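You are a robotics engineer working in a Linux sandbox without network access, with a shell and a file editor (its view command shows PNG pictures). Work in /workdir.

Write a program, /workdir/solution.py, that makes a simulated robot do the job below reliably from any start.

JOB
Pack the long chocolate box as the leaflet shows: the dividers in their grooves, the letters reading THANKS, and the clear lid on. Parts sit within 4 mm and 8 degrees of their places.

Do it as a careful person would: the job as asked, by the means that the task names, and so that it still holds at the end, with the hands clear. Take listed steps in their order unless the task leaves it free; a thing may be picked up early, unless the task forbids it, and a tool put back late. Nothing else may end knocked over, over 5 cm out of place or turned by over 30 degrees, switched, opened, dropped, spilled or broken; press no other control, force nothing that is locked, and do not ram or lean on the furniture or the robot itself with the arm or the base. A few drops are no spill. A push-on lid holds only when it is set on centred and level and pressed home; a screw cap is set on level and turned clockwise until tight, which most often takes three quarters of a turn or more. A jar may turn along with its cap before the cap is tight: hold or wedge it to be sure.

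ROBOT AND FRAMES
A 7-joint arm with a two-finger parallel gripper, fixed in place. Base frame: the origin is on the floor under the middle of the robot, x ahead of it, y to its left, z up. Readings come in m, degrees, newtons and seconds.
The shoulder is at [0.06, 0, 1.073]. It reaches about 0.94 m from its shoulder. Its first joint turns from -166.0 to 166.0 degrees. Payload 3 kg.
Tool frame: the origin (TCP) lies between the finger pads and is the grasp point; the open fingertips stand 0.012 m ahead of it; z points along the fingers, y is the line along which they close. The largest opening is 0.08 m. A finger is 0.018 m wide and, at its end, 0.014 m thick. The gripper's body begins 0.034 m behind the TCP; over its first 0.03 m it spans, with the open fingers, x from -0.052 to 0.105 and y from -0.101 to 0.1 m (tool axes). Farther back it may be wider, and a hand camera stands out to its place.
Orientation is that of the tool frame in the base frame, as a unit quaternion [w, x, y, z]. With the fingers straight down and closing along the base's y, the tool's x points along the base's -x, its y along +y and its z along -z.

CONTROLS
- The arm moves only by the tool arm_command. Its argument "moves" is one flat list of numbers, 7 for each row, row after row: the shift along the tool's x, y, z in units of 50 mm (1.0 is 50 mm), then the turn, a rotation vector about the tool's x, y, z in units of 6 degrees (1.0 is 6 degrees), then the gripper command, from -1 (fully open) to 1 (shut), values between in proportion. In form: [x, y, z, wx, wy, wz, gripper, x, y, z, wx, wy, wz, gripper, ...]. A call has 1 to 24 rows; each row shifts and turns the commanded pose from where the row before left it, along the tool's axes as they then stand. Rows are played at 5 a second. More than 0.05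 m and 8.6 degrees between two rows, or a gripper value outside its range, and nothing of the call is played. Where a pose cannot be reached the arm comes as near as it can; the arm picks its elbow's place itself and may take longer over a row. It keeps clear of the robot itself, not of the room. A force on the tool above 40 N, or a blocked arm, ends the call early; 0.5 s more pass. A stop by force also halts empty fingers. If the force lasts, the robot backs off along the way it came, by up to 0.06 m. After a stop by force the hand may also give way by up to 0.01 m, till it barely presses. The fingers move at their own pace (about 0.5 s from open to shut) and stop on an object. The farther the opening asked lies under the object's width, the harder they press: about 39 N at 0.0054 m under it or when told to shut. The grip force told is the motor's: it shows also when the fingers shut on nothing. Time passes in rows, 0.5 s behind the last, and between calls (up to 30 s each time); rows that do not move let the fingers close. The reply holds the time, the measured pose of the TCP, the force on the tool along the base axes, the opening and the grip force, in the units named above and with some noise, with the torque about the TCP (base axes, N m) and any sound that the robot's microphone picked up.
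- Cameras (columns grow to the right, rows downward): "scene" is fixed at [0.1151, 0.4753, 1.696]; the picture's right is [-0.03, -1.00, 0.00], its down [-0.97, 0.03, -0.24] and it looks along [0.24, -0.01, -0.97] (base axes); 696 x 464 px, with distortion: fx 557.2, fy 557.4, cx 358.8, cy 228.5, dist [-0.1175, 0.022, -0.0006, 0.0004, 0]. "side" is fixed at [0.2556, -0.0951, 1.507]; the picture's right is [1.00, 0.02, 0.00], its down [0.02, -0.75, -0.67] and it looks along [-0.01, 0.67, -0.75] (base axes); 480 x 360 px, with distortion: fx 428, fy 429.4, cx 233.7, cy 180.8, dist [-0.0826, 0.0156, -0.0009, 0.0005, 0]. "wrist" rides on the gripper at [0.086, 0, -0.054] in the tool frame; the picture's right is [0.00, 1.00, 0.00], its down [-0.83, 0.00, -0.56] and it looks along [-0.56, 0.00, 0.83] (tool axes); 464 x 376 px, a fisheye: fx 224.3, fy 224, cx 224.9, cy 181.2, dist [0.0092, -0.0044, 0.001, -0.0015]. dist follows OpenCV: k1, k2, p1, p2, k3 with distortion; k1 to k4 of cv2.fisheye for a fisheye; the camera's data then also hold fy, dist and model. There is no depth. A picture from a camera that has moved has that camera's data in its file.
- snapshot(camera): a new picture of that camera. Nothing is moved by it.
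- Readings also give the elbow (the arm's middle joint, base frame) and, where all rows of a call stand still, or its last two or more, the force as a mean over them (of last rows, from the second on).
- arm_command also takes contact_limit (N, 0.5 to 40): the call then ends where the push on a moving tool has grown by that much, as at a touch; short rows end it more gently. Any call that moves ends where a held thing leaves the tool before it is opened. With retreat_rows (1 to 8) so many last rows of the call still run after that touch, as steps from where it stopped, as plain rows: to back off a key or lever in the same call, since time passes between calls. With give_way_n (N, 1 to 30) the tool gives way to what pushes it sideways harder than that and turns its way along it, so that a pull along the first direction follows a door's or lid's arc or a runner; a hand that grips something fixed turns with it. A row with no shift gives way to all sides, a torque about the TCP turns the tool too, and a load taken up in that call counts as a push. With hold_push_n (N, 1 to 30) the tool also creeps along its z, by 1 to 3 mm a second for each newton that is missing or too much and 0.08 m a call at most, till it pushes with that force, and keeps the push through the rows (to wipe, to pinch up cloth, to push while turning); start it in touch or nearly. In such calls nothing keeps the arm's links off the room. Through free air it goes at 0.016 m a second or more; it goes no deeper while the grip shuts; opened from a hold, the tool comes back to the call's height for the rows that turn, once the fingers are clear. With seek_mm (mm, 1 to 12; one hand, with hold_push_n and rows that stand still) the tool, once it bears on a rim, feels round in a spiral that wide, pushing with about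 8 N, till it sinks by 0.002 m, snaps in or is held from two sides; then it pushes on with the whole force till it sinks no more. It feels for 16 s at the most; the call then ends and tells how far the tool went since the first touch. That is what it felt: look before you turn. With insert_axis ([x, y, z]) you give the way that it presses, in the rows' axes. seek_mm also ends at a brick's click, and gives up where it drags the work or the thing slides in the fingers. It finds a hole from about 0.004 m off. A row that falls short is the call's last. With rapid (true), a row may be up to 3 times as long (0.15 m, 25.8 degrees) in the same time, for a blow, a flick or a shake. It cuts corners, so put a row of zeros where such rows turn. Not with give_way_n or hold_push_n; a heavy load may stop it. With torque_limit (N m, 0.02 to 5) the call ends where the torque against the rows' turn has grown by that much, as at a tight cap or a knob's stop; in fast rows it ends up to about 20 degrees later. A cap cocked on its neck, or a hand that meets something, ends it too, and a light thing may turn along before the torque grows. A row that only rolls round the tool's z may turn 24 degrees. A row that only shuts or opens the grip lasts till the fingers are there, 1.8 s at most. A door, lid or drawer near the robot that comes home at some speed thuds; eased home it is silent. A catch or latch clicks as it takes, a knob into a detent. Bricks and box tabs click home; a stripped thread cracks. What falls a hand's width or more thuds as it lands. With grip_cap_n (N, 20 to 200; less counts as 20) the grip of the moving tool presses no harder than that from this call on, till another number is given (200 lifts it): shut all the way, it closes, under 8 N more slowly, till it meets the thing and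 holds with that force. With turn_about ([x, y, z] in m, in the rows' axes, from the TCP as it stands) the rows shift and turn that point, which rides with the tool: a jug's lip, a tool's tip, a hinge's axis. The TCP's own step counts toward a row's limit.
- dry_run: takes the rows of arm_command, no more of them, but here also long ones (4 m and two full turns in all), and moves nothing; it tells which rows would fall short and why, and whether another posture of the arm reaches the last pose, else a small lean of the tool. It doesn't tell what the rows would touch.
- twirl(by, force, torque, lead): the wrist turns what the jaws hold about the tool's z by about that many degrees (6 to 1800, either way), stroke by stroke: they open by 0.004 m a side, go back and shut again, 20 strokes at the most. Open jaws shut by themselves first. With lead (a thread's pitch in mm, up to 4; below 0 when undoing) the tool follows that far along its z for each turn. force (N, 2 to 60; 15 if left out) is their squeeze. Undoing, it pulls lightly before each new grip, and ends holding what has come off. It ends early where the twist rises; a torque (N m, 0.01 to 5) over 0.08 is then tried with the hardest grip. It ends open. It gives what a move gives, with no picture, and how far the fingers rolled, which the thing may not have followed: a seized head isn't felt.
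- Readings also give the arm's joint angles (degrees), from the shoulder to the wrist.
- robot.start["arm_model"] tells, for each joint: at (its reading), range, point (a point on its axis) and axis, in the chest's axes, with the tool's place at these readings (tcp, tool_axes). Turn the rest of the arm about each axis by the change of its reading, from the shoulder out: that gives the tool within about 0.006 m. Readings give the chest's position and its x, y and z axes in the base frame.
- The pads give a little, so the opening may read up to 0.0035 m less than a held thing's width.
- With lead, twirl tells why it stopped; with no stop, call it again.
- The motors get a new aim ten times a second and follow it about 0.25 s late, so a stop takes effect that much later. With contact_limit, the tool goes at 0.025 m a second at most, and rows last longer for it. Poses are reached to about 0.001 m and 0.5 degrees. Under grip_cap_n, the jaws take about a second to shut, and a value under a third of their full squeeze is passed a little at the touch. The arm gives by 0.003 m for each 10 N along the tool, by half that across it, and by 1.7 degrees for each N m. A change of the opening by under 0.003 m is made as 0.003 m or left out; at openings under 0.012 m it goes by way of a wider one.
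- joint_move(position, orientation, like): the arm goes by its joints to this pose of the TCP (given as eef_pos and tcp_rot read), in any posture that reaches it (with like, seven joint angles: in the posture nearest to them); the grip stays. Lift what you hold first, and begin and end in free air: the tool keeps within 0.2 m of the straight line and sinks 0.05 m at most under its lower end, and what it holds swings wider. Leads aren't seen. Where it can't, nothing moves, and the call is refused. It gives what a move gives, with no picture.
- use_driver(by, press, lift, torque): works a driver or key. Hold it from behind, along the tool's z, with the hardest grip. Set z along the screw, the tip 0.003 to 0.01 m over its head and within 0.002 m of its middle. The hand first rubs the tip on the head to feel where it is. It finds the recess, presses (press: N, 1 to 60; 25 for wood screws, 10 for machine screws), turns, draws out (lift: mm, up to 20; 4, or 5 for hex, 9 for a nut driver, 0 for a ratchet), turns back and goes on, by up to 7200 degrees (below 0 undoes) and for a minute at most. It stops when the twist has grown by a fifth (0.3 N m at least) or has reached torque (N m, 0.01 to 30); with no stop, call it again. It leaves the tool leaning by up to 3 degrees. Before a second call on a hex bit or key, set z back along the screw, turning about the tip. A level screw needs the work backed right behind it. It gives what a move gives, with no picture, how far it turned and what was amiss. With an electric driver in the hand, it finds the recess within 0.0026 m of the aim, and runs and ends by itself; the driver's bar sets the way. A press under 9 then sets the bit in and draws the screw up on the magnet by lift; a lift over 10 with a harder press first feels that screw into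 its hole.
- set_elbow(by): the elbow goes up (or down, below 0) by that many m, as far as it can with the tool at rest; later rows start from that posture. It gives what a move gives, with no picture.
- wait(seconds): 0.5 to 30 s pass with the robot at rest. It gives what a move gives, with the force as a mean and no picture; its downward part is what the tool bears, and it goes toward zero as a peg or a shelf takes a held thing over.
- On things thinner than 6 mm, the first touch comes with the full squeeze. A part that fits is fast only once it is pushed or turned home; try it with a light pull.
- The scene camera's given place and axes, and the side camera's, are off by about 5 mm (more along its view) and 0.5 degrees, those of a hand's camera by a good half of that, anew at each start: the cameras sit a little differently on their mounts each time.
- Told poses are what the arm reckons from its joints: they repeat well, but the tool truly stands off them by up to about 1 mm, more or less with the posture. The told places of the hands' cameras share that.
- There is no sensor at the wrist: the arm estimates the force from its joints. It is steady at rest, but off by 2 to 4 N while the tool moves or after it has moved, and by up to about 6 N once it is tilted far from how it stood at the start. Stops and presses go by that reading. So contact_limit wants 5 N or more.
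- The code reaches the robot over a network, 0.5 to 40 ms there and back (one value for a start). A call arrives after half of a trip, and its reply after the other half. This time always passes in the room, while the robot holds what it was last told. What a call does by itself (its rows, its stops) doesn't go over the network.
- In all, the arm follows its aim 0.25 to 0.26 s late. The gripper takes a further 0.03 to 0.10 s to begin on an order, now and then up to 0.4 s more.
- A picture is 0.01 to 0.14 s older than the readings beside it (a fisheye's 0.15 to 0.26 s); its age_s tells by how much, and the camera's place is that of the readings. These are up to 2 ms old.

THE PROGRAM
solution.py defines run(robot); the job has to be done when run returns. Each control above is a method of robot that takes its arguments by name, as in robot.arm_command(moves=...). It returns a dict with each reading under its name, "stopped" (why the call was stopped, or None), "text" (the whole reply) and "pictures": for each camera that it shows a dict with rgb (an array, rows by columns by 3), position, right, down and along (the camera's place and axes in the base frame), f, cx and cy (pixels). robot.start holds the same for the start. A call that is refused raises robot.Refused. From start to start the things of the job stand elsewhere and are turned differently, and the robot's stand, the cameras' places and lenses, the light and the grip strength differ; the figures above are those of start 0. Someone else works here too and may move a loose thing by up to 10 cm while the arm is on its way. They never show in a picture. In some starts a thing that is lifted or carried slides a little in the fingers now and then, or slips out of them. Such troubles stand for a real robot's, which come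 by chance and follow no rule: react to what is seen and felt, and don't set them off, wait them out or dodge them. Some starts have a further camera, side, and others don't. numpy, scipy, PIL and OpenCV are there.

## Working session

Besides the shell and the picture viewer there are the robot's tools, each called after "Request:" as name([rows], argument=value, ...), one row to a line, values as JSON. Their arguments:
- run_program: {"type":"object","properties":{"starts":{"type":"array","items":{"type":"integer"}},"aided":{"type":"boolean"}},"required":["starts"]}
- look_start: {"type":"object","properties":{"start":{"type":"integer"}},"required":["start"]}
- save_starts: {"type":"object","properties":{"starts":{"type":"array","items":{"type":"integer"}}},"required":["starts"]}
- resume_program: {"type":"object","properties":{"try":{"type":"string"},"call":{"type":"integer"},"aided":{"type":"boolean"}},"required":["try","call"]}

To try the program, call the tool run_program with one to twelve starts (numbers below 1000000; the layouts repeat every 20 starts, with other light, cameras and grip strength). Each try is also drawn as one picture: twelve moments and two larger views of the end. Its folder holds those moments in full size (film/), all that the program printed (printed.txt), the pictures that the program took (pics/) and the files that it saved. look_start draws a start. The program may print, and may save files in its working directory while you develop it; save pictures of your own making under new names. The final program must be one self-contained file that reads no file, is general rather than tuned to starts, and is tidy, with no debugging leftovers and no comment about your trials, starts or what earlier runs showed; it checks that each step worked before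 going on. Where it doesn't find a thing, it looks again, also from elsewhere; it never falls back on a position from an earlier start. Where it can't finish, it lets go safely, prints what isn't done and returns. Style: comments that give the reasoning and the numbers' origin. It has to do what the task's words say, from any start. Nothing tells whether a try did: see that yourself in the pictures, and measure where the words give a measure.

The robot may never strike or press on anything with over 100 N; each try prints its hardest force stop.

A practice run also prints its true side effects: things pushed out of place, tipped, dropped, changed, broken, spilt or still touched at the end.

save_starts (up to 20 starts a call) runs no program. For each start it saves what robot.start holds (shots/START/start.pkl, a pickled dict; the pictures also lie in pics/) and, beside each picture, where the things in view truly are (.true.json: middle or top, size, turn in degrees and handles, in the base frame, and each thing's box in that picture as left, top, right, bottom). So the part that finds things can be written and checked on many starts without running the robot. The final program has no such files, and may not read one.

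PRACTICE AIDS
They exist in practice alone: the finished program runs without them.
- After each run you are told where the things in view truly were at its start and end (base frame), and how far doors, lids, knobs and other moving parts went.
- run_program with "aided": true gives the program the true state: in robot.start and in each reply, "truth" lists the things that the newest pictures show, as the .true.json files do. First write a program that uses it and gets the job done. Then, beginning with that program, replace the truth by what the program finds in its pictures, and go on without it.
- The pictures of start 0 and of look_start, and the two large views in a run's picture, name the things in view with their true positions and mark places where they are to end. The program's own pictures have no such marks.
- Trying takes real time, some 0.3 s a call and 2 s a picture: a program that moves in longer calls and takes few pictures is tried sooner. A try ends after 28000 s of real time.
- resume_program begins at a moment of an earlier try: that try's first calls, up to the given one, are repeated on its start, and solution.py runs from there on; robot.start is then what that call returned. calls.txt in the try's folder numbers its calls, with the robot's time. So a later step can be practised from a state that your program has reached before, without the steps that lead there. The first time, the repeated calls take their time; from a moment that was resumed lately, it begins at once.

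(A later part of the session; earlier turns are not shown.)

```bash
cd /workdir && wc -l src/*.py && cat src/h_pack.py
```

```text
  135 src/a_geometry.py
  244 src/b_vision.py
  129 src/c_parts.py
  155 src/d_survey.py
  136 src/e_letters.py
  104 src/e_loose.py
  176 src/f_arm.py
  278 src/g_job.py
  591 src/h_pack.py
 1948 total

# ------------------------------------------------------------------------------------------ job

TOUCH = 9               # N; less than 8 is mistaken for a contact when the arm changes direction
PRESS = 2.5             # mm; the arm gives by that much for some 6 N


def wiggle(first, last, swings):
    """Steps from one to another, each put off the straight way by a swing (x, y)."""
    return np.linspace(first, last, len(swings)) + np.pad(swings, ((0, 0), (0, 4)))


# The parts have less play than the arm and the camera together can be off by. So each is tipped,
# one corner goes in first with room to spare, and nudges its wall while the part is levelled: that
# leaves all the play to the other side. Where that doesn't help, the part is wiggled as it passes
# the rim, 14 mm over the floor; the lagging arm makes about two thirds of each swing.
# Given are the first corner and the steps of its way, as shifts from its place and turns about itself.
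WAYS_IN = dict(
    # 0.5 mm of play to each wall, and 1 mm to each side of a groove. The nudge goes on while the
    # second end passes the rim, faster than the arm's jitter, so that the touch is never lost.
    divider=((-CARD[0], 0, -CARD[2]),
             [(1.5, 0, 18, 0, -12, 0),
              *wiggle((1.5, 0, 15.5, 0, -12, 0), (1.5, 0, 11.5, 0, -12, 0), [(0, y) for y in (2, -2, 2, -2, 1)]),
              (1.5, 0, 10, 0, -12, 0), (-0.8, 0, 10, 0, -10, 0), (-4.3, 0, 10, 0, -2.5, 0), (-4.3, 0, 8, 0, -1, 0),
              (-4, 0, 1, 0, 0, 0)]),
    # 1.75 mm to each divider, whose top is 26 mm up, and 1.5 mm to each wall.
    letter=((-LETTER[0], 0, -LETTER[2]),
            [(1.5, 0, 30, 0, -10, 0), (1.5, 0, 23, 0, -10, 0), (-1.2, 0, 22.5, 0, -9, 0), (-1.2, 0, 21.5, 0, 0, 0),
             *wiggle((0, 0, 15.5, 0, 0, 0), (0, 0, 12, 0, 0, 0), [(-1, 1.6), (-1, -1.6), (1, -1.6), (1, 1.6)] * 2),
             (0, 0, 10, 0, 0, 0), (0, 0, 1, 0, 0, 0)]),
    # About 1 mm all round the walls; it is levelled first across the box and then along it.
    lid=(-LID, [(-1.8, -1.8, 18, 6, -3, 0), (-1.8, -1.8, 11, 6, -3, 0), (1.5, 1.5, 10.8, 6, -3, 0),
                (1.5, 1.5, 10.5, 0, -3, 0), (1.5, 0.8, 10, 0, 0, 0), (0.5, 0.3, 6, 0, 0, 0), (0.5, 0.3, 0, 0, 0, 0)]))
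ENDS = (0, 180)         # which end goes in first: that away from the camera, or that towards it


def way_in(kind, place, grip, end):
    """The tool's poses on the way into a place."""
    corner, steps = WAYS_IN[kind]
    tool = place @ inv(grip)
    pivot = nearest_way(place, tool) @ turn(z=end) @ shift(*corner)
    return [pivot @ step(numbers) @ inv(pivot) @ tool for numbers in steps]


def from_above(top, depth, pitch=0):
    """The tool's pose in a part's frame, closing along its y, with the fingertips reaching `depth`
    below its top."""
    tips = 12 * np.cos(np.radians(pitch)) + 9 * abs(np.sin(np.radians(pitch)))
    return shift(z=top - depth + tips) @ DOWN @ turn(y=pitch)


# The hand is tipped where it has to reach far or keep clear of something.
CARD_HOLDS = [from_above(CARD[2], 15, pitch) for pitch in (0, 10, -10, 20, -15)]
FLIPS = (turn(), turn(x=180), turn(y=180), turn(z=180))     # a divider looks the same after each


def span(name, hold):
    """A part's width between the pads."""
    return 2 * np.abs(hold[:3, 1]) @ half_size(name)


def effort(pick, put):
    """Less is better: little turning of the wrist, well away from its stops."""
    a, b = polar(pick)[3], polar(put)[3]
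    return abs(a - b) + abs(a - 230) / 2 + abs(b - 230) / 2


def in_place(where, place):
    """Whether a part sits within the 4 mm and 8 degrees that the job allows."""
    miss = six_of(inv(place) @ where)
    return np.linalg.norm(miss[:3]) < 4 and np.linalg.norm(miss[3:]) < 8


class Packer(Workplace):
    """The steps of the job. Each may be begun again after a trouble, with or without its part in hand."""

    def __init__(self, robot):
        super().__init__(robot)
        self.hold = None            # how the last part was taken
        self.origin = None          # and where from
        self.jolted = False         # whether it has since been pushed against something
        self.rack_home = None       # once the rack has been drawn away: the hold, and where it stood

    # -- taking and putting

    def can_put(self, kind, place, grip, opening, *gone, ends=ENDS):
        ways = (way_in(kind, place, grip, end) for end in ends)
        return any(all(self.feasible(way[i], opening, 'box', *gone) for i in (0, 2, -1)) for way in ways)

    def plan_hold(self, kind, name, part, holds, openings, places):
        """Of the holds (tool poses in the part's frame) and their mirror images, the first with
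        which the part can be both taken and put into one of the places; or None."""
        for hold in holds:
            plans = [(effort(part @ way, place @ way), way) for way in (hold, turn(z=180) @ hold)
                     if self.feasible(part @ way, openings[0], name)
                     for place in places if self.can_put(kind, place, inv(way), openings[1], name)]
            if plans:
                return min(plans, key=lambda plan: plan[0])[1]
        return None

    def pick(self, name, part, hold, stride=5):
        """Come down over a part and take it."""
        tool = part @ hold
        self.arm.move(hover(tool), raised(tool, 24))
        if not self.arm.move(tool, stride=stride, touch=TOUCH) and distance(self.arm.tool, tool) > 2:
            self.lift()
            raise Trouble(f'the fingers met something on the way to the {name}')
        self.take(name, part, hold)

    def take(self, name, part, hold):
        """Shut the fingers; they have to stop on the part's width, less the 3.5 mm that the pads may give."""
        arm, opening, width = self.arm, self.arm.opening, span(name, hold)
        arm.set_opening(0)
        if not max(width - 3.5, EMPTY) < arm.width < width + 1.5:
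            self.release(opening)
            raise Trouble(f'the fingers did not get the {name}')
        # The pads bring the part to their middle and square to themselves.
        planned, measured = inv(hold), inv(arm.tool) @ part
        self.held, self.grip = name, shift(*(measured - planned)[:3, 3] * (1, 0, 1)) @ planned
        self.hold, self.origin, self.jolted = hold, part, False
        self.parts.pop(name, None)

    def lift(self):
        self.arm.move(hover(self.arm.tool), stride=15)

    def release(self, opening):
        self.arm.set_opening(opening)
        self.held = None
        self.lift()

    def lower(self, where):
        """Carry the held part to a pose, the last bit gently and only till it touches."""
        tool = where @ inv(self.grip)
        self.go([hover(tool)])
        self.arm.move(raised(tool, 14))
        self.arm.move(tool, stride=3, touch=TOUCH)

    def set_down(self, where, opening):
        self.lower(where)
        self.parts[self.held] = where
        self.release(opening)

    def check_grip(self, view, x=1.2, z=2.5):
        """Measure the held part again, given how far it may have slid along the pads in x and z.
        It only turns between them when it is jolted. Returns whether it showed clearly."""
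        view, guess = copy.copy(view), view.tool @ self.grip
        sigma = (x, 0.5, z, 0.2, 3 if self.jolted else 0.7, 0.4)
        view.hand = [] if self.held == 'divider' else view.hand[:len(hand_blocks(0))]
        if self.held == 'lid':
            where, share = fit_lid(view, guess, sigma)
        elif self.held == 'divider':    # its one corner can't tell a turn from a slide
            where, share = fit_held_card(view, guess, np.multiply(sigma, (0.5, 1, 1, 1, 0, 1)))
        else:
            where, share = fit(letter_model(self.held), [view], guess, sigma, reach=12)
        if share < (0.8 if self.held == 'divider' else 0.55):
            return False
        self.grip = inv(view.tool) @ where
        return True

    def insert(self, kind, place_in, either_way, opening, ends=ENDS):
        """Put the held part into its place, which `place_in` gives for a pose of the box, and let
        go. Returns the place, turned as the part is."""
        arm, place = self.arm, place_in(self.parts['box'])
        ways = [way for way in both_ways(place)[:1 + either_way] if self.can_put(kind, way, self.grip, opening)]
        if not ways:
            raise Trouble(f'the place for the {self.held} is out of reach')
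        place = min(ways, key=lambda way: effort(arm.tool, way @ inv(self.grip)))
        for aside in (0, 25, -25):      # another background may show the held part better
            view = self.look_over(place @ inv(self.grip), aside)
            place = nearest_way(place_in(self.refit('box', view)), place)
            if self.check_grip(view):
                break
        end = next((end for end in ends if self.can_put(kind, place, self.grip, opening, ends=[end])
                    and arm.accepts(way_in(kind, place, self.grip, end))), None)
        if end is None:
            raise Trouble(f'the arm cannot tip the {self.held} into its place')
        over = way_in(kind, place, self.grip, end)[0]
        arm.move(raised(over, max(CARRY_HEIGHT - over[2, 3], 10)), raised(over, 10))
        arm.move(raised(over, 2))
        # From here the box is seen as the part was, so that the errors of the camera's mount cancel.
        place = nearest_way(place_in(self.refit('box', self.look())), place)
        way = way_in(kind, place, self.grip, end)
        if kind == 'letter':        # the fingertips have to stay over the rim
            tips = apply(way[-1], finger_points(opening))[:, 2].min() - self.parts['box'][2, 3]
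            way[-1] = raised(way[-1], max(RIM + 1 - tips, 0))
        if not arm.move(*way, stride=2, touch=TOUCH) and distance(arm.tool, way[-1]) > 2.5:
            self.jolted = True
            self.lift()
            raise Trouble(f'the {self.held} did not go in')
        self.release(opening)
        # The box has gone along with the nudge.
        self.parts['box'] = levelled(shift(*(way[-1] @ self.grip - place)[:2, 3]) @ self.parts['box'])
        return place

    def confirm(self, model, place_in, turned, least):
        """Whether the part that was just let go shows in its place, from one side or the other."""
        tool = self.arm.tool
        for aside in (35, -35):
            view = self.look_over(raised(tool, -20), aside)
            box = self.refit('box', view)
            place = nearest_way(place_in(box), turned)
            where, share = fit(model, [view], place, (1.2, 1.2, 1.2, 2, 2, 1.5), BOX.at(box), 5)
            if share > least and in_place(where, place):
                return True
        return False

    # -- sliding

    def plan_slide(self, name, half, holds, opening, serves):
        """For the rack or the lid: a hold, and the shortest free way over the table to a pose that serves."""
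        self.survey()
        start = self.parts[name]
        room = self.bare | self.chart.covered(start, half[0] + 15, half[1] + 15)
        others, shell = self.others(name), Block(-half, half).surface(10)
        holds = [hold for hold in holds if self.feasible(start @ hold, opening, name)]
        steps = [0, 15, -15, 30, -30, 45, -45, 60, -60, 80, -80, 110, -110, 150, -150]
        changes = [(x, y, angle) for x in steps for y in steps for angle in (0, 12, -12, 24, -24)]
        for change in sorted(changes, key=lambda change: np.hypot(*change[:2]) + abs(change[2]))[1:] if holds else ():
            way = [start @ flat(*np.multiply(change, share)) for share in (0.25, 0.5, 0.75, 1)]
            # It has to serve even if the part stays a little behind.
            if (all(block.gap(apply(at, shell)).min() > 4 for at in way for block in others)
                    and serves(start @ flat(*np.multiply(change, 0.8))) and serves(way[-1])
                    and all(room[self.chart.covered(at, *half[:2])].mean() > 0.95 for at in way)):
                for hold in holds:
                    if all(self.feasible(at @ hold, opening, name) for at in way):
                        return hold, way
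        raise Trouble(f'there is no room to slide the {name}')

    def slide_rack(self, hold, goal):
        """Take the rack by its plate and draw it over the table."""
        self.arm.set_opening(74)
        rack = self.refit('rack', self.look_over(self.parts['rack'] @ hold))
        self.pick('rack', rack, hold)
        try:
            self.arm.move(raised(flat(*goal[:2, 3], heading_of(goal), rack[2, 3]) @ hold, 0.5), stride=4, touch=TOUCH)
        finally:
            self.parts['rack'] = levelled(self.arm.tool @ self.grip)
            self.release(74)

    def slide_lid(self):
        """Draw the lid out from under the leaflet, with the fingertips on its top."""
        presses = [turn(z=spin) @ from_above(LID[2], PRESS, pitch) for pitch in (0, -8) for spin in (90, -90)]
        press, way = self.plan_slide('lid', LID, presses, 50, lambda lid: self.plan_lid(lid) is not None)
        self.arm.set_opening(50)
        lid = self.refit('lid', self.look_over(self.parts['lid'] @ press))
        self.arm.move(hover(lid @ press), raised(lid @ press, 10))
        self.arm.move(*(flat(*at[:2, 3], heading_of(at), lid[2, 3]) @ press for at in (lid, *way)), stride=4)
        self.parts['lid'] = way[-1]
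        self.lift()

    # -- dividers

    def plan_divider(self, rack, source, index):
        places = both_ways(groove(self.parts['box'], index))
        return self.plan_hold('divider', 'rack', slot(rack, source), CARD_HOLDS, (14, 14), places)

    def fetch_divider(self, index):
        """Take the nearest divider; if it is too far off or under the leaflet, draw the rack nearer."""
        source = min(self.slots, key=lambda i: polar(slot(self.parts['rack'], i))[0])
        if self.plan_divider(self.parts['rack'], source, index) is None:
            holds = [flat(0, y, spin) @ from_above(2 * PLATE[2], 7) for y in (0, 45, -45, 75, -75) for spin in (90, -90)]
            hold, way = self.plan_slide('rack', PLATE, holds, 74, lambda rack: all(
                self.plan_divider(rack, i, index) is not None for i in self.slots))
            self.rack_home = self.rack_home or (hold, self.parts['rack'])
            self.slide_rack(hold, way[-1])
        hold = self.plan_divider(self.parts['rack'], source, index)
        if hold is None:
            raise Trouble('no divider is in reach')
        self.arm.set_opening(14)
        rack = self.refit('rack', self.look_over(slot(self.parts['rack'], source) @ hold))
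        self.pick('divider', slot(rack, source), hold)
        self.slots.remove(source)
        self.lift()

    def regrip_divider(self, index):
        """Let the divider drop onto its long edge on the table, between loosened fingers, and take
< truncated lines 288-317 >
...)
        opening = 16 + 2 * (top - foot[2, 3]) * abs(card[2, 1])
        for depth, pitch, along, spin in product((13, 9, 6), (0, 15, -15, 30), (0, 10, -10), (0, 180)):
            tool = flat(*upright[:2, 3], heading_of(foot) + spin) @ shift(along) @ from_above(top, depth, pitch)
            if (abs(lean) < 40 and top - depth < corners[:, 2].max() - 4
                    and all(self.feasible(tool, width, 'divider') for width in (opening, 2))):
                return upright, inv(upright) @ tool, opening
        return None

    def edge_holds(self, card):
        """The free holds from edge to edge, with a corner of the fingertips near the card's rim. With
        each comes a turn of the card's frame that has x between the fingers and z towards that rim."""
        for flip in [flip @ quarter for quarter in (turn(), turn(y=90)) for flip in FLIPS]:
            frame, rim = card @ flip, np.abs(flip[:3, 2]) @ CARD
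            hinge, rise = frame[:3, 0], frame[2, 2]
            if abs(hinge[2]) > 0.5 or rise < -0.15:
                continue
            ahead = np.cross(hinge, (0, 0, 1)) / np.hypot(*hinge[:2])
            axes = np.column_stack([ahead, hinge, np.cross(ahead, hinge)])
            width = 2 * np.abs(flip[:3, 0]) @ CARD
            for pitch, inset in product((25, -15, 35, -22, 10, 2, -2), (8, 4)):
                # Where the card lies flat, the corner comes right down on what it lies on.
                for depth in (1.5,) if rise < 0.15 else (4, 1.5):
                    corner = raised(pose(apply(frame, (0, 0, rim - inset)), axes), -depth)
                    tool = corner @ DOWN @ turn(y=pitch) @ shift(9 * np.sign(pitch), 0, -12)
                    if all(self.feasible(raised(tool, 2.6), width + more, 'divider') for more in (12, 0)):
                        yield flip, inv(card) @ tool
                        break

    def resting_poses(self, stage, near):
        """Where to let go of a divider: upright (0), leaning on the side of the rack (1) or flat (2)."""
        if stage == 1:      # between two frames, and at 27 degrees: a steeper one slides off
            for side, along in product((90, -90), (18, -18, 54, -54)):
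                edge = self.parts['rack'] @ turn(z=side) @ shift(along, PLATE[0], 2 * PLATE[2] + 1.5)
                if self.bare[self.chart.covered(edge @ shift(y=22), 20, 8)].mean() > 0.7:
                    yield edge @ turn(x=63) @ shift(0, CARD[1], -8.5)
        else:
            for spot, spin in product(self.free_spots('divider', near), range(0, 360, 30)):
                yield flat(*spot, azimuth(spot) + spin, 6 if stage else CARD[2] + 0.5) @ turn(x=45 * stage)

    def plan_by_edges(self, card, stage):
        """This near the table the hand can tip by some 70 degrees: too little to stand a lying divider
        up at once. A hold and a pose of that stage, from which it can go on to the next; or None."""
        holds = [(flip, hold) for flip, hold in self.edge_holds(card) if stage == 2 or abs(flip[0, 0]) > 0.5]
        for rest in self.resting_poses(stage, card[:2, 3]) if holds else ():
            plans = ((hold, way @ inv(flip)) for way in both_ways(rest) for flip, hold in holds)
            plan = next(((hold, goal) for hold, goal in plans
                         if tilt_of(goal @ hold @ DOWN) < 55 and self.feasible(goal @ hold, 50, 'divider')), None)
            if plan and (stage == 0 or self.plan_by_edges(raised(plan[1], -5 * (stage == 2)), stage - 1)):
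                return plan
        return None

    def fetch_fallen_divider(self):
        """Only a divider that lies too flat to be taken by its faces is taken by its edges."""
        for _ in range(5):
            self.arm.set_opening(80)
            card = self.measure_divider(self.origin)
            plan = self.plan_by_faces(card)
            if plan:
                upright, hold, opening = plan
                self.arm.set_opening(opening)
                self.go([hover(upright @ hold)])
                self.pick('divider', upright, hold)
                self.jolted = True
                self.lift()
                return
            plan = next(filter(None, (self.plan_by_edges(card, stage) for stage in range(3))), None)
            if plan is None:
                raise Trouble('there is no way to take the fallen divider')
            hold, goal = plan
            self.arm.set_opening(span('divider', hold) + 12)
            self.go([hover(card @ hold)])
            self.pick('divider', card, hold, stride=0.6)    # slowly, since the fingertips will touch
            self.lift()
            self.set_down(goal, span('divider', hold) + 12)
        raise Trouble('the fallen divider could not be stood up')

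    def place_divider(self, index):
        if 'divider' in self.parts:
            self.fetch_fallen_divider()
        elif not self.held:
            self.fetch_divider(index)
        if self.jolted:
            self.regrip_divider(index)
        place_in = partial(groove, index=index)
        # With the ends taking turns, one nudge makes up for the other.
        place = self.insert('divider', place_in, True, 14, ENDS[::-1] if index % 2 else ENDS)
        self.grooves.add(index)
        if not self.confirm(SEATED_CARD, place_in, place, 0.6):
            print('UNCONFIRMED divider', index)

    # -- letters

    def plan_letter(self, letter, where):
        """A hold across the letter's height, so that the fingers come down over the box's walls and
        not on the dividers; or None."""
        if tilt_of(where) > 40:
            return None
        places = both_ways(cell(self.parts['box'], letter))[:1 + (letter in TWO_WAY)]
        holds = [from_above(LETTER[2], 11, pitch) for pitch in (0, 10, -10, 20, -20)]
        return self.plan_hold('letter', letter, where, holds, (42, 38), places)

    def free_spots(self, name, near):
        """Bare places on the table to put a part down, the nearest first."""
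        room = ndimage.distance_transform_edt(self.bare) * self.chart.CELL
        spots = self.chart.xy[::8, ::8][room[::8, ::8] > 45]
        points = np.column_stack([spots, np.full(len(spots), 5)])
        spots = spots[np.min([block.gap(points) for block in self.others(name)], 0) > 50]
        radius = np.linalg.norm(spots - SHOULDER[:2], axis=1)
        picked = []
        for spot in spots[np.argsort(np.linalg.norm(spots - near, axis=1) + 2 * np.abs(radius - 480).clip(120))]:
            if all(np.linalg.norm(spot - other) > 55 for other in picked):
                picked.append(spot)
        return picked[:14]

    def plan_shift(self, letter, where):
        """For a letter that can't go straight into the box: a hold, and a pose to let go of it in,
        from which it can. One that lies on its side or face is tipped over its edge."""
        faces = (turn(), turn(x=180), turn(x=90), turn(x=-90), turn(y=90), turn(y=-90))
        resting = max(faces, key=lambda face: (where @ face)[2, 2])
        top = np.abs(resting[:3, 2]) @ LETTER
        moves = []          # how unwelcome it is, the hold, and the pitch to let go at
        for spin in range(0, 360, 45):
            frame = resting @ turn(z=spin)
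            side = frame[2, 0]          # 1 where the strokes face the camera
            if side > 0.9 or tilt_of(where) > 135 and spin % 90 == 0:
                moves += [(0, frame @ from_above(top, 18, pitch), last) for pitch, last in ((-18, 45), (-10, 48))]
            elif side < -0.9:
                moves += [(1, frame @ from_above(top, 18, pitch), last) for pitch, last in ((45, -18), (38, -20))]
            # Else it is only carried off; in a tight spot by its corners, or by its very top.
            moves += [(2 + abs(pitch) + spin % 90 + 20 * (13 - depth), frame @ from_above(top, depth, pitch), pitch)
                      for pitch in (0, 15, -15, 30, 40) for depth in (13, 7)]
        spots = self.free_spots(letter, where[:2, 3])
        for _, hold, last_pitch in sorted(moves, key=lambda move: move[0]):
            if not self.feasible(where @ hold, span(letter, hold) + 12, letter):
                continue
            for spot in spots:
                for spin in sorted(range(100, 380, 30), key=lambda spin: abs(spin - polar(where @ hold)[3])):
                    drop = flat(*spot, azimuth(spot) + spin) @ DOWN @ turn(y=last_pitch) @ pose(axes=hold[:3, :3].T)
                    drop = raised(drop, 0.7 - foot_of(drop))
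                    if self.feasible(drop @ hold, 54, letter) and (tilt_of(drop) > 45 or self.plan_letter(
                            letter, flat(*spot, heading_of(drop), LETTER[2])) is not None):
                        return hold, drop
        raise Trouble(f'there is no way to take the {letter}')

    def take_letter(self, letter, where, read, hold):
        self.arm.set_opening(span(letter, hold) + 12)
        view = self.look_over(where @ hold)
        sigma = np.where(np.abs(where[2, :3]) > 0.7, 0.3, 1.5)      # it can't have moved up or down
        seen, share = fit(letter_model(letter, read), [view], where, (*sigma, *(0.6 / sigma)),
                          self.blocks('box', 'rack', 'leaflet'), 6)
        if share < 0.5:
            raise Missing(letter)
        self.pick(letter, seen, hold)
        self.jolted = tilt_of(seen) % 90 > 5        # a propped letter's tilt is only roughly known
        self.lift()

    def fetch_letter(self, letter):
        for _ in range(4):
            self.arm.set_opening(80)
            where, read = self.measure_letter(letter)
            hold = self.plan_letter(letter, where) if read else None
            if hold is not None:
                self.take_letter(letter, where, read, hold)
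                return
            hold, drop = self.plan_shift(letter, where)
            self.take_letter(letter, where, read, hold)
            self.set_down(drop, 54)
        raise Trouble(f'the {letter} could not be turned up')

    def place_letter(self, letter):
        if not self.held:
            self.fetch_letter(letter)
        place_in = partial(cell, letter=letter)
        place = self.insert('letter', place_in, letter in TWO_WAY, 38)
        self.cells.add(letter)
        if not self.confirm(Model(stroke_edges(letter)), place_in, place, 0.7):
            print('UNCONFIRMED', letter)

    # -- lid

    def plan_lid(self, lid):
        holds = [from_above(LID[2], 16, pitch) for pitch in (0, 10, -10)]
        return self.plan_hold('lid', 'lid', lid, holds, (60, 62), both_ways(lid_seat(self.parts['box'])))

    def place_lid(self):
        if not self.held:
            if self.plan_lid(self.parts['lid']) is None:
                self.slide_lid()
            hold = self.plan_lid(self.parts['lid'])
            self.arm.set_opening(60)
            lid = self.refit('lid', self.look_over(self.parts['lid'] @ hold))
            self.pick('lid', lid, hold)
            self.lift()
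        self.insert('lid', lid_seat, True, 62)
        if not self.closed():
            print('UNCONFIRMED lid')

    def closed(self):
        """Whether the lid shows in its place, with the word under it. The box's walls can't be
        made out through the lid, so the letters tell where the box is."""
        box = self.parts['box']
        for back in (60, 30):
            view = self.look_from(box @ flat(0, 0, spin, 115) @ shift(-back) @ DOWN for spin in (90, -90, 0, 180))
            offsets = []
            for letter in WORD:
                where, share = fit(Model(stroke_edges(letter)), [view], cell(box, letter), (2, 2, 1, 1, 1, 2), reach=6)
                if share > 0.7:
                    offsets.append((where - cell(box, letter))[:3, 3])
            if len(offsets) > 3:        # glare or the ribbon may hide one or two
                seat = lid_seat(shift(*np.mean(offsets, 0)[:2]) @ box)
                lid, share = fit_lid(view, seat, (2, 2, 2, 1, 1, 1))
                if share > 0.5 and in_place(lid, seat):
                    return True
        return False

    # -- the whole

    def put_back(self):
        """Set the held part down where it came from or, failing that, on what is right under it."""
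        opening = span(self.held, self.hold) + 12
        try:
            self.set_down(raised(self.origin, 1), opening)
        except NoWay:
            self.arm.move(raised(self.arm.tool, 15 - self.arm.tool[2, 3]), stride=3, touch=TOUCH)
            self.parts[self.held] = levelled(self.arm.tool @ self.grip)
            self.release(opening)

    def recover(self, trouble):
        """Find out how things stand after a trouble."""
        name = self.held
        if isinstance(trouble, Missing):
            self.search(trouble.name)
        elif name and isinstance(trouble, Slipped):
            self.parts[name] = flat(*self.arm.tool[:2, 3], heading_of(self.arm.tool @ self.grip), half_size(name)[2])
            self.release(self.arm.width + 60)
            if name != 'divider':
                self.search(name)
        elif name == 'divider' and span(name, self.hold) < 2 * CARD[2] - 5:
            self.jolted = True      # held by its faces, it can be taken anew without being let go
        elif name:
            self.put_back()

    def attempt(self, action, *arguments):
        """Begin a step again after each trouble, a few times; returns whether it was done."""
        last = None
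        for _ in range(7):
            try:
                if last:
                    self.recover(last)
                action(*arguments)
                return True
            except Trouble as trouble:
                print(f'Trouble: {trouble}.')
                last = trouble
        self.let_go()
        return False

    def let_go(self):
        with suppress(Trouble):
            if self.held and self.arm.width > EMPTY:
                self.put_back()
        with suppress(Trouble):
            self.release(min(self.arm.width + 12, 80))

    def pack(self):
        """Each stage has to be complete before the next; returns what is not done."""
        if not self.attempt(self.survey):
            return ['anything, since the parts were not found']
        divided = all(self.attempt(self.place_divider, index) for index in range(5))
        undone = [f'the divider in groove {i + 1}' for i in range(5) if i not in self.grooves]
        if self.rack_home and not self.attempt(self.slide_rack, *self.rack_home):
            undone.append('the rack back where it stood')
        # A letter that is hemmed in by others gets a second turn.
        for letter in 2 * WORD if divided else ():
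            if letter not in self.cells:
                self.attempt(self.place_letter, letter)
        undone += [f'the letter {letter}' for letter in WORD if letter not in self.cells]
        if len(self.cells) < len(WORD) or not self.attempt(self.place_lid):
            undone.append('the lid')
        return undone


def run(robot):
    undone = Packer(robot).pack()
    print(f'Not done: {", ".join(undone)}.' if undone else 'The box is packed.')
```

```bash
cd /workdir && cat src/g_job.py
```

```text
# ------------------------------------------------------------------------------------ workplace

STEADY = (1.5, 1.5, 0.7, 0.3, 0.3, 0.6)     # how far a standing part seems to move from view to view


def groove(box, index):
    """Where a divider belongs: its length lies across the box."""
    return box @ flat((index - 2) * PITCH, 0, 90, FLOOR + CARD[2])


def slot(rack, index):
    return rack @ shift(0, (index - 2) * 36, 10 + CARD[2])


def cell(box, letter):
    return box @ shift((WORD.index(letter) - 2.5) * PITCH, 0, FLOOR + LETTER[2])


def lid_seat(box):
    """The lid goes over the walls and stands on the base."""
    return box @ shift(z=FLOOR + LID[2])


def half_size(name):
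    return dict(divider=CARD, lid=LID, rack=PLATE).get(name, LETTER)


def both_ways(where):
    return [where, where @ turn(z=180)]


def nearest_way(where, like):
    """Of the two ways round of a symmetric part, the one that is turned most like a given pose."""
    return max(both_ways(where), key=lambda way: way[:3, 0] @ like[:3, 0])


def hover(tool):
    return raised(tool, max(CARRY_HEIGHT + 3 - tool[2, 3], 20))


class NoWay(Trouble):
    """None of the poses asked for can be got to."""


class Missing(Trouble):
    """A part is not where it was last seen."""

    def __init__(self, name):
        super().__init__(f'the {name} is not to be seen')
        self.name = name


class Parts(dict):
    """The poses of the things on the table, by name."""

    def __missing__(self, name):
        raise Missing(name)


class Workplace:
    """What is known of the things on the table, and the ways to find out more."""

    def __init__(self, robot):
        self.robot, self.arm, self.mount, self.parts = robot, Arm(robot), MOUNT, Parts()
        self.grooves, self.cells, self.slots = set(), set(), set(range(5))      # those that are filled
        self.held = self.grip = None        # the name of the held part, and its pose in the tool frame
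        self.chart = self.bare = None
        # The fixed camera is aimed at the middle of the work.
        scene = robot.start['pictures']['scene']
        eye = np.multiply(scene['position'], 1000) - (0, 0, TABLE_HEIGHT)
        self.centre = (eye - np.multiply(scene['along'], eye[2] / scene['along'][2]))[:2]

    def blocks(self, *names):
        blocks = []
        for name in names:
            where = self.parts.get(name)
            if where is None:
                continue
            if name == 'leaflet':
                blocks += LEAFLET.at(where)
            elif name == 'box':
                blocks += BOX.at(where) + [Block(-CARD, CARD, groove(where, i)) for i in self.grooves]
                blocks += [Block(-LETTER, LETTER, cell(where, letter)) for letter in self.cells]
            elif name == 'rack':
                blocks += RACK.at(where) + [Block(-CARD, CARD, slot(where, i)) for i in self.slots]
            elif name not in WORD:
                blocks.append(Block(-half_size(name), half_size(name), where))
            else:                   # a loose letter, however it may be turned or propped up
                blocks.append(centred(19, 19, 0, max(35, where[2, 3] + 18), flat(*where[:2, 3], 0)))
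        return blocks

    def others(self, *names):
        return self.blocks(*(name for name in self.parts if name not in names))

    def around(self, *worked):
        return Surroundings(self.others('leaflet', *worked), self.blocks('leaflet'), self.blocks(*worked))

    def held_block(self):
        return self.held and Block(-half_size(self.held), half_size(self.held), self.grip)

    def feasible(self, tool, opening, *worked):
        """Whether the hand can come down to this pose from above."""
        if not (in_reach(tool) and in_reach(hover(tool))):
            return False
        around = self.around(*worked)
        return around.clear(tool, opening) and around.clear(hover(tool), opening)

    def free(self, tool):
        return in_reach(tool) and self.around().clear(tool, self.arm.opening, self.held_block())

    def go(self, tools):
        """Go to the first of these poses that there is a free way to."""
        for tool in filter(self.free, tools):
            way = self.arm.way_to(tool, self.around(), self.held_block())
            if way:
                self.arm.move(*way)
                return
        raise NoWay('there is no free way')

    def look(self):
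        picture = self.robot.snapshot(camera='wrist')['pictures']['wrist']
        view = View(picture, self.arm.width, self.mount, 1)
        view.balance(table_gain(view, view.tool[:2, 3]))
        if self.held and self.held != 'lid':
            view.hand.append(self.held_block().moved(view.tool).grown(1))
        return view

    def look_from(self, tools):
        self.go(tools)
        return self.look()

    def look_over(self, tool, aside=0):
        """Look at a place with the hand turned as it is to work there. Where there is room, the
        hand stands back, so that the camera looks steeply down and a held part hides nothing."""
        frame = levelled(hover(tool))
        return self.look_from(frame @ shift(-back, side, up) @ inv(frame) @ hover(tool) for side in (aside, 0)
                              for back, up in ((50, 0), (25, 0), (25, 25), (0, 0), (-25, 25)))

    def viewpoints(self, point, reach, pitches, spins):
        """Poses from which the camera has a point in the middle of its picture, that far away."""
        return [flat(*point[:2], azimuth(point) + spin, point[2]) @ DOWN @ turn(y=pitch)
                @ shift(*-MOUNT[:3, 3] - reach * MOUNT[:3, 2]) for pitch in pitches for spin in spins]

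    def survey(self, wide=False):
        """Find everything from high up, where the hand passes over the 265 mm of the leaflet."""
        self.arm.move(raised(self.arm.tool, max(CARRY_HEIGHT - self.arm.tool[2, 3], 0)))
        if 'leaflet' not in self.parts:
            self.arm.move(raised(self.arm.tool, max(310 - self.arm.tool[2, 3], 0)))
        towards = azimuth(self.centre)
        radius = np.clip(np.linalg.norm(self.centre - SHOULDER[:2]) - 30, 380, 600)
        spots = [(170, 0), (0, 0), (-170, 0)] + wide * [(-330, 60), (-110, 120), (110, 120), (330, 60)]
        views = [self.look_from(from_polar(radius - back - more, towards + swing, 310, 180 - swing, 15, 0)
                                for more in (0, 60)) for aside, back in spots for swing in [np.degrees(aside / radius)]]
        self.chart = Chart(views, self.centre)
        if self.mount is MOUNT:
            self.find('leaflet', self.chart)
            self.find('box', self.chart)
            self.calibrate()
            self.chart = Chart(views, self.centre)
        for name in ('leaflet', 'box', 'rack', 'lid', *WORD):
            if name != self.held and name not in self.cells:
                self.find(name, self.chart)
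        self.bare = bare_table(self.chart)

    def find(self, name, chart):
        """Look a part up on a chart; returns whether it is there."""
        taken = np.zeros(chart.xy.shape[:2], bool)
        for other, x, y in (('box', 122, 38), ('rack', 38, 98)):
            if name not in (other, 'box') and other in self.parts:
                taken |= chart.covered(self.parts[other], x, y)
        if name == 'leaflet':
            where = find_leaflet(chart)
            chart.hide([] if where is None else LEAFLET.at(where)[:1])
        elif name in WORD:
            on_table = ndimage.distance_transform_edt(~bare_table(chart)) * chart.CELL < 80
            places = find_letter(chart, name, on_table & ~taken)
            where = flat(*places[0], 0, 15) if places else None
        else:
            where = dict(box=find_box, rack=find_rack, lid=find_lid)[name](chart, taken)
            if where is not None:
                # The slots and cells keep their numbers; at first, the word is to read from the
                # side that the leaflet is read from.
                like = self.parts.get(name, self.parts.get('leaflet', flat(0, 0, azimuth(self.centre) - 90)))
                where = nearest_way(where, like)
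        if where is not None:
            self.parts[name] = where
        return where is not None

    def search(self, name):
        """Look for a part around where it was, and failing that on the whole table."""
        if name in self.parts and self.mount is not MOUNT:
            point = self.parts[name][:3, 3]
            with suppress(NoWay):
                views = [self.look_from(self.viewpoints(point, 270, (15, 0, 35), spins))
                         for spins in ((210, 180, 250, 290), (150, 180, 110))]
                chart = Chart(views, point[:2])
                chart.hide(self.blocks('leaflet')[:1])
                if self.find(name, chart):
                    return
        self.survey(wide=True)

    def calibrate(self):
        """Find the camera's true place on the hand: seen with the hand turned and tipped in
        different ways, the box has to stay where it is."""
        views, box = list(self.chart.views), self.parts['box']
        for reach, pitches, spins in ((230, (25, 12, 0), (180, 200, 160)), (190, (0, 25), (110, 130, 150)),
                                      (190, (0, 25), (200, 180, 220)), (190, (25, 0), (290, 260, 230))):
            with suppress(NoWay):
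                views.append(self.look_from(self.viewpoints(box[:3, 3], reach, pitches, spins)))
        fits = [fit(BOX, [view], box, (4, 4, 3, 0.5, 0.5, 1), self.blocks('leaflet'), 12) for view in views]
        good = [(view, where) for view, (where, share) in zip(views, fits) if share > 0.55]
        if len(good) < 5:
            raise Missing('box')
        self.mount, self.parts['box'] = fit_mount(BOX, *zip(*good), flat(*box[:2, 3], heading_of(box)))
        for view in views:
            view.mount = self.mount

    def refit(self, name, view):
        """Measure the box, the rack or the lid again; it has to be about where it was."""
        last, others = self.parts[name], self.others(name, 'lid')
        if name == 'lid':
            where, share = fit_lid(view, flat(*last[:2, 3], heading_of(last), LID[2]), (2, 3, 0.7, 0.3, 0.3, 2), others)
        else:                   # what it holds hides some of its edges, and goes along with it
            model = copy.copy(BOX if name == 'box' else RACK)
            model.blocks = [block.moved(inv(last)) for block in self.blocks(name)]
            where, share = fit(model, [view], flat(*last[:2, 3], heading_of(last)), STEADY, others, 10)
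        if share < 0.58:
            raise Missing(name)
        self.parts[name] = levelled(where)
        return self.parts[name]

    def close_views(self, near):
        """Pictures of a spot from some 140 mm, from one side and the other."""
        spots = [(35, 55), (35, -55), (100, 50), (100, -50), (15, 0)]       # of the camera
        spins = np.clip(polar(self.arm.tool)[3], 130, 330), 180, 230, 130, 280, 350
        for pitch, spin in product((0, 15, 30, -15), spins):
            frame, lean = flat(*near[:2], azimuth(near) + spin, 90), DOWN @ turn(y=pitch)
            tools = list(filter(self.free, (frame @ shift(x - apply(lean, MOUNT[:3, 3])[0], y) @ lean for x, y in spots)))
            for tool in tools if len(tools) > 1 else ():
                with suppress(NoWay):
                    yield self.look_from([tool])

    def measure_letter(self, letter):
        """A loose letter's full pose, from two views or more, and whether its strokes were seen."""
        near, silhouettes = self.parts[letter][:3, 3], []
        blocks = self.blocks('box', 'rack', 'leaflet')
        for count, view in enumerate(islice(self.close_views(near), 7)):
            silhouette = Silhouette(view, letter, near, blocks)
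            if silhouette.found:
                silhouettes.append(silhouette)
                near = silhouette.at_height(15)
                if len(silhouettes) > 1:
                    where, read, share = letter_pose(letter, silhouettes, near, blocks)
                    if share > 0.55 and (read or count > 3):
                        self.parts[letter] = where
                        return where, read
            elif count > 1 and not silhouettes:
                break
        raise Missing(letter)

    def measure_divider(self, origin):
        """The pose of the one that fell. It is looked for where it was lost, and then around there,
        first towards where it came from."""
        last = self.parts['divider'][:3, 3]
        known = [groove(self.parts['box'], i) for i in self.grooves] + [slot(self.parts['rack'], i) for i in self.slots]
        ring = sorted(last + np.pad(115 * COMPASS[::4], ((0, 0), (0, 1))), key=lambda spot: distance(pose(spot), origin))
        for near in (last, *ring):
            for _ in range(2):
                views = list(islice(self.close_views(near), 4))
                card, score = find_card(views, near, self.others('divider', 'leaflet'), known) if views else (None, 0)
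                if score > 0.26 and np.linalg.norm((card[:3, 3] - near)[:2]) < 35:      # chance scores up to 0.25
                    self.parts['divider'] = card
                    return card
                if score < 0.22:
                    break
                near = card[:3, 3]      # it shows best from right over it
        raise Trouble('the fallen divider is not to be seen')
```

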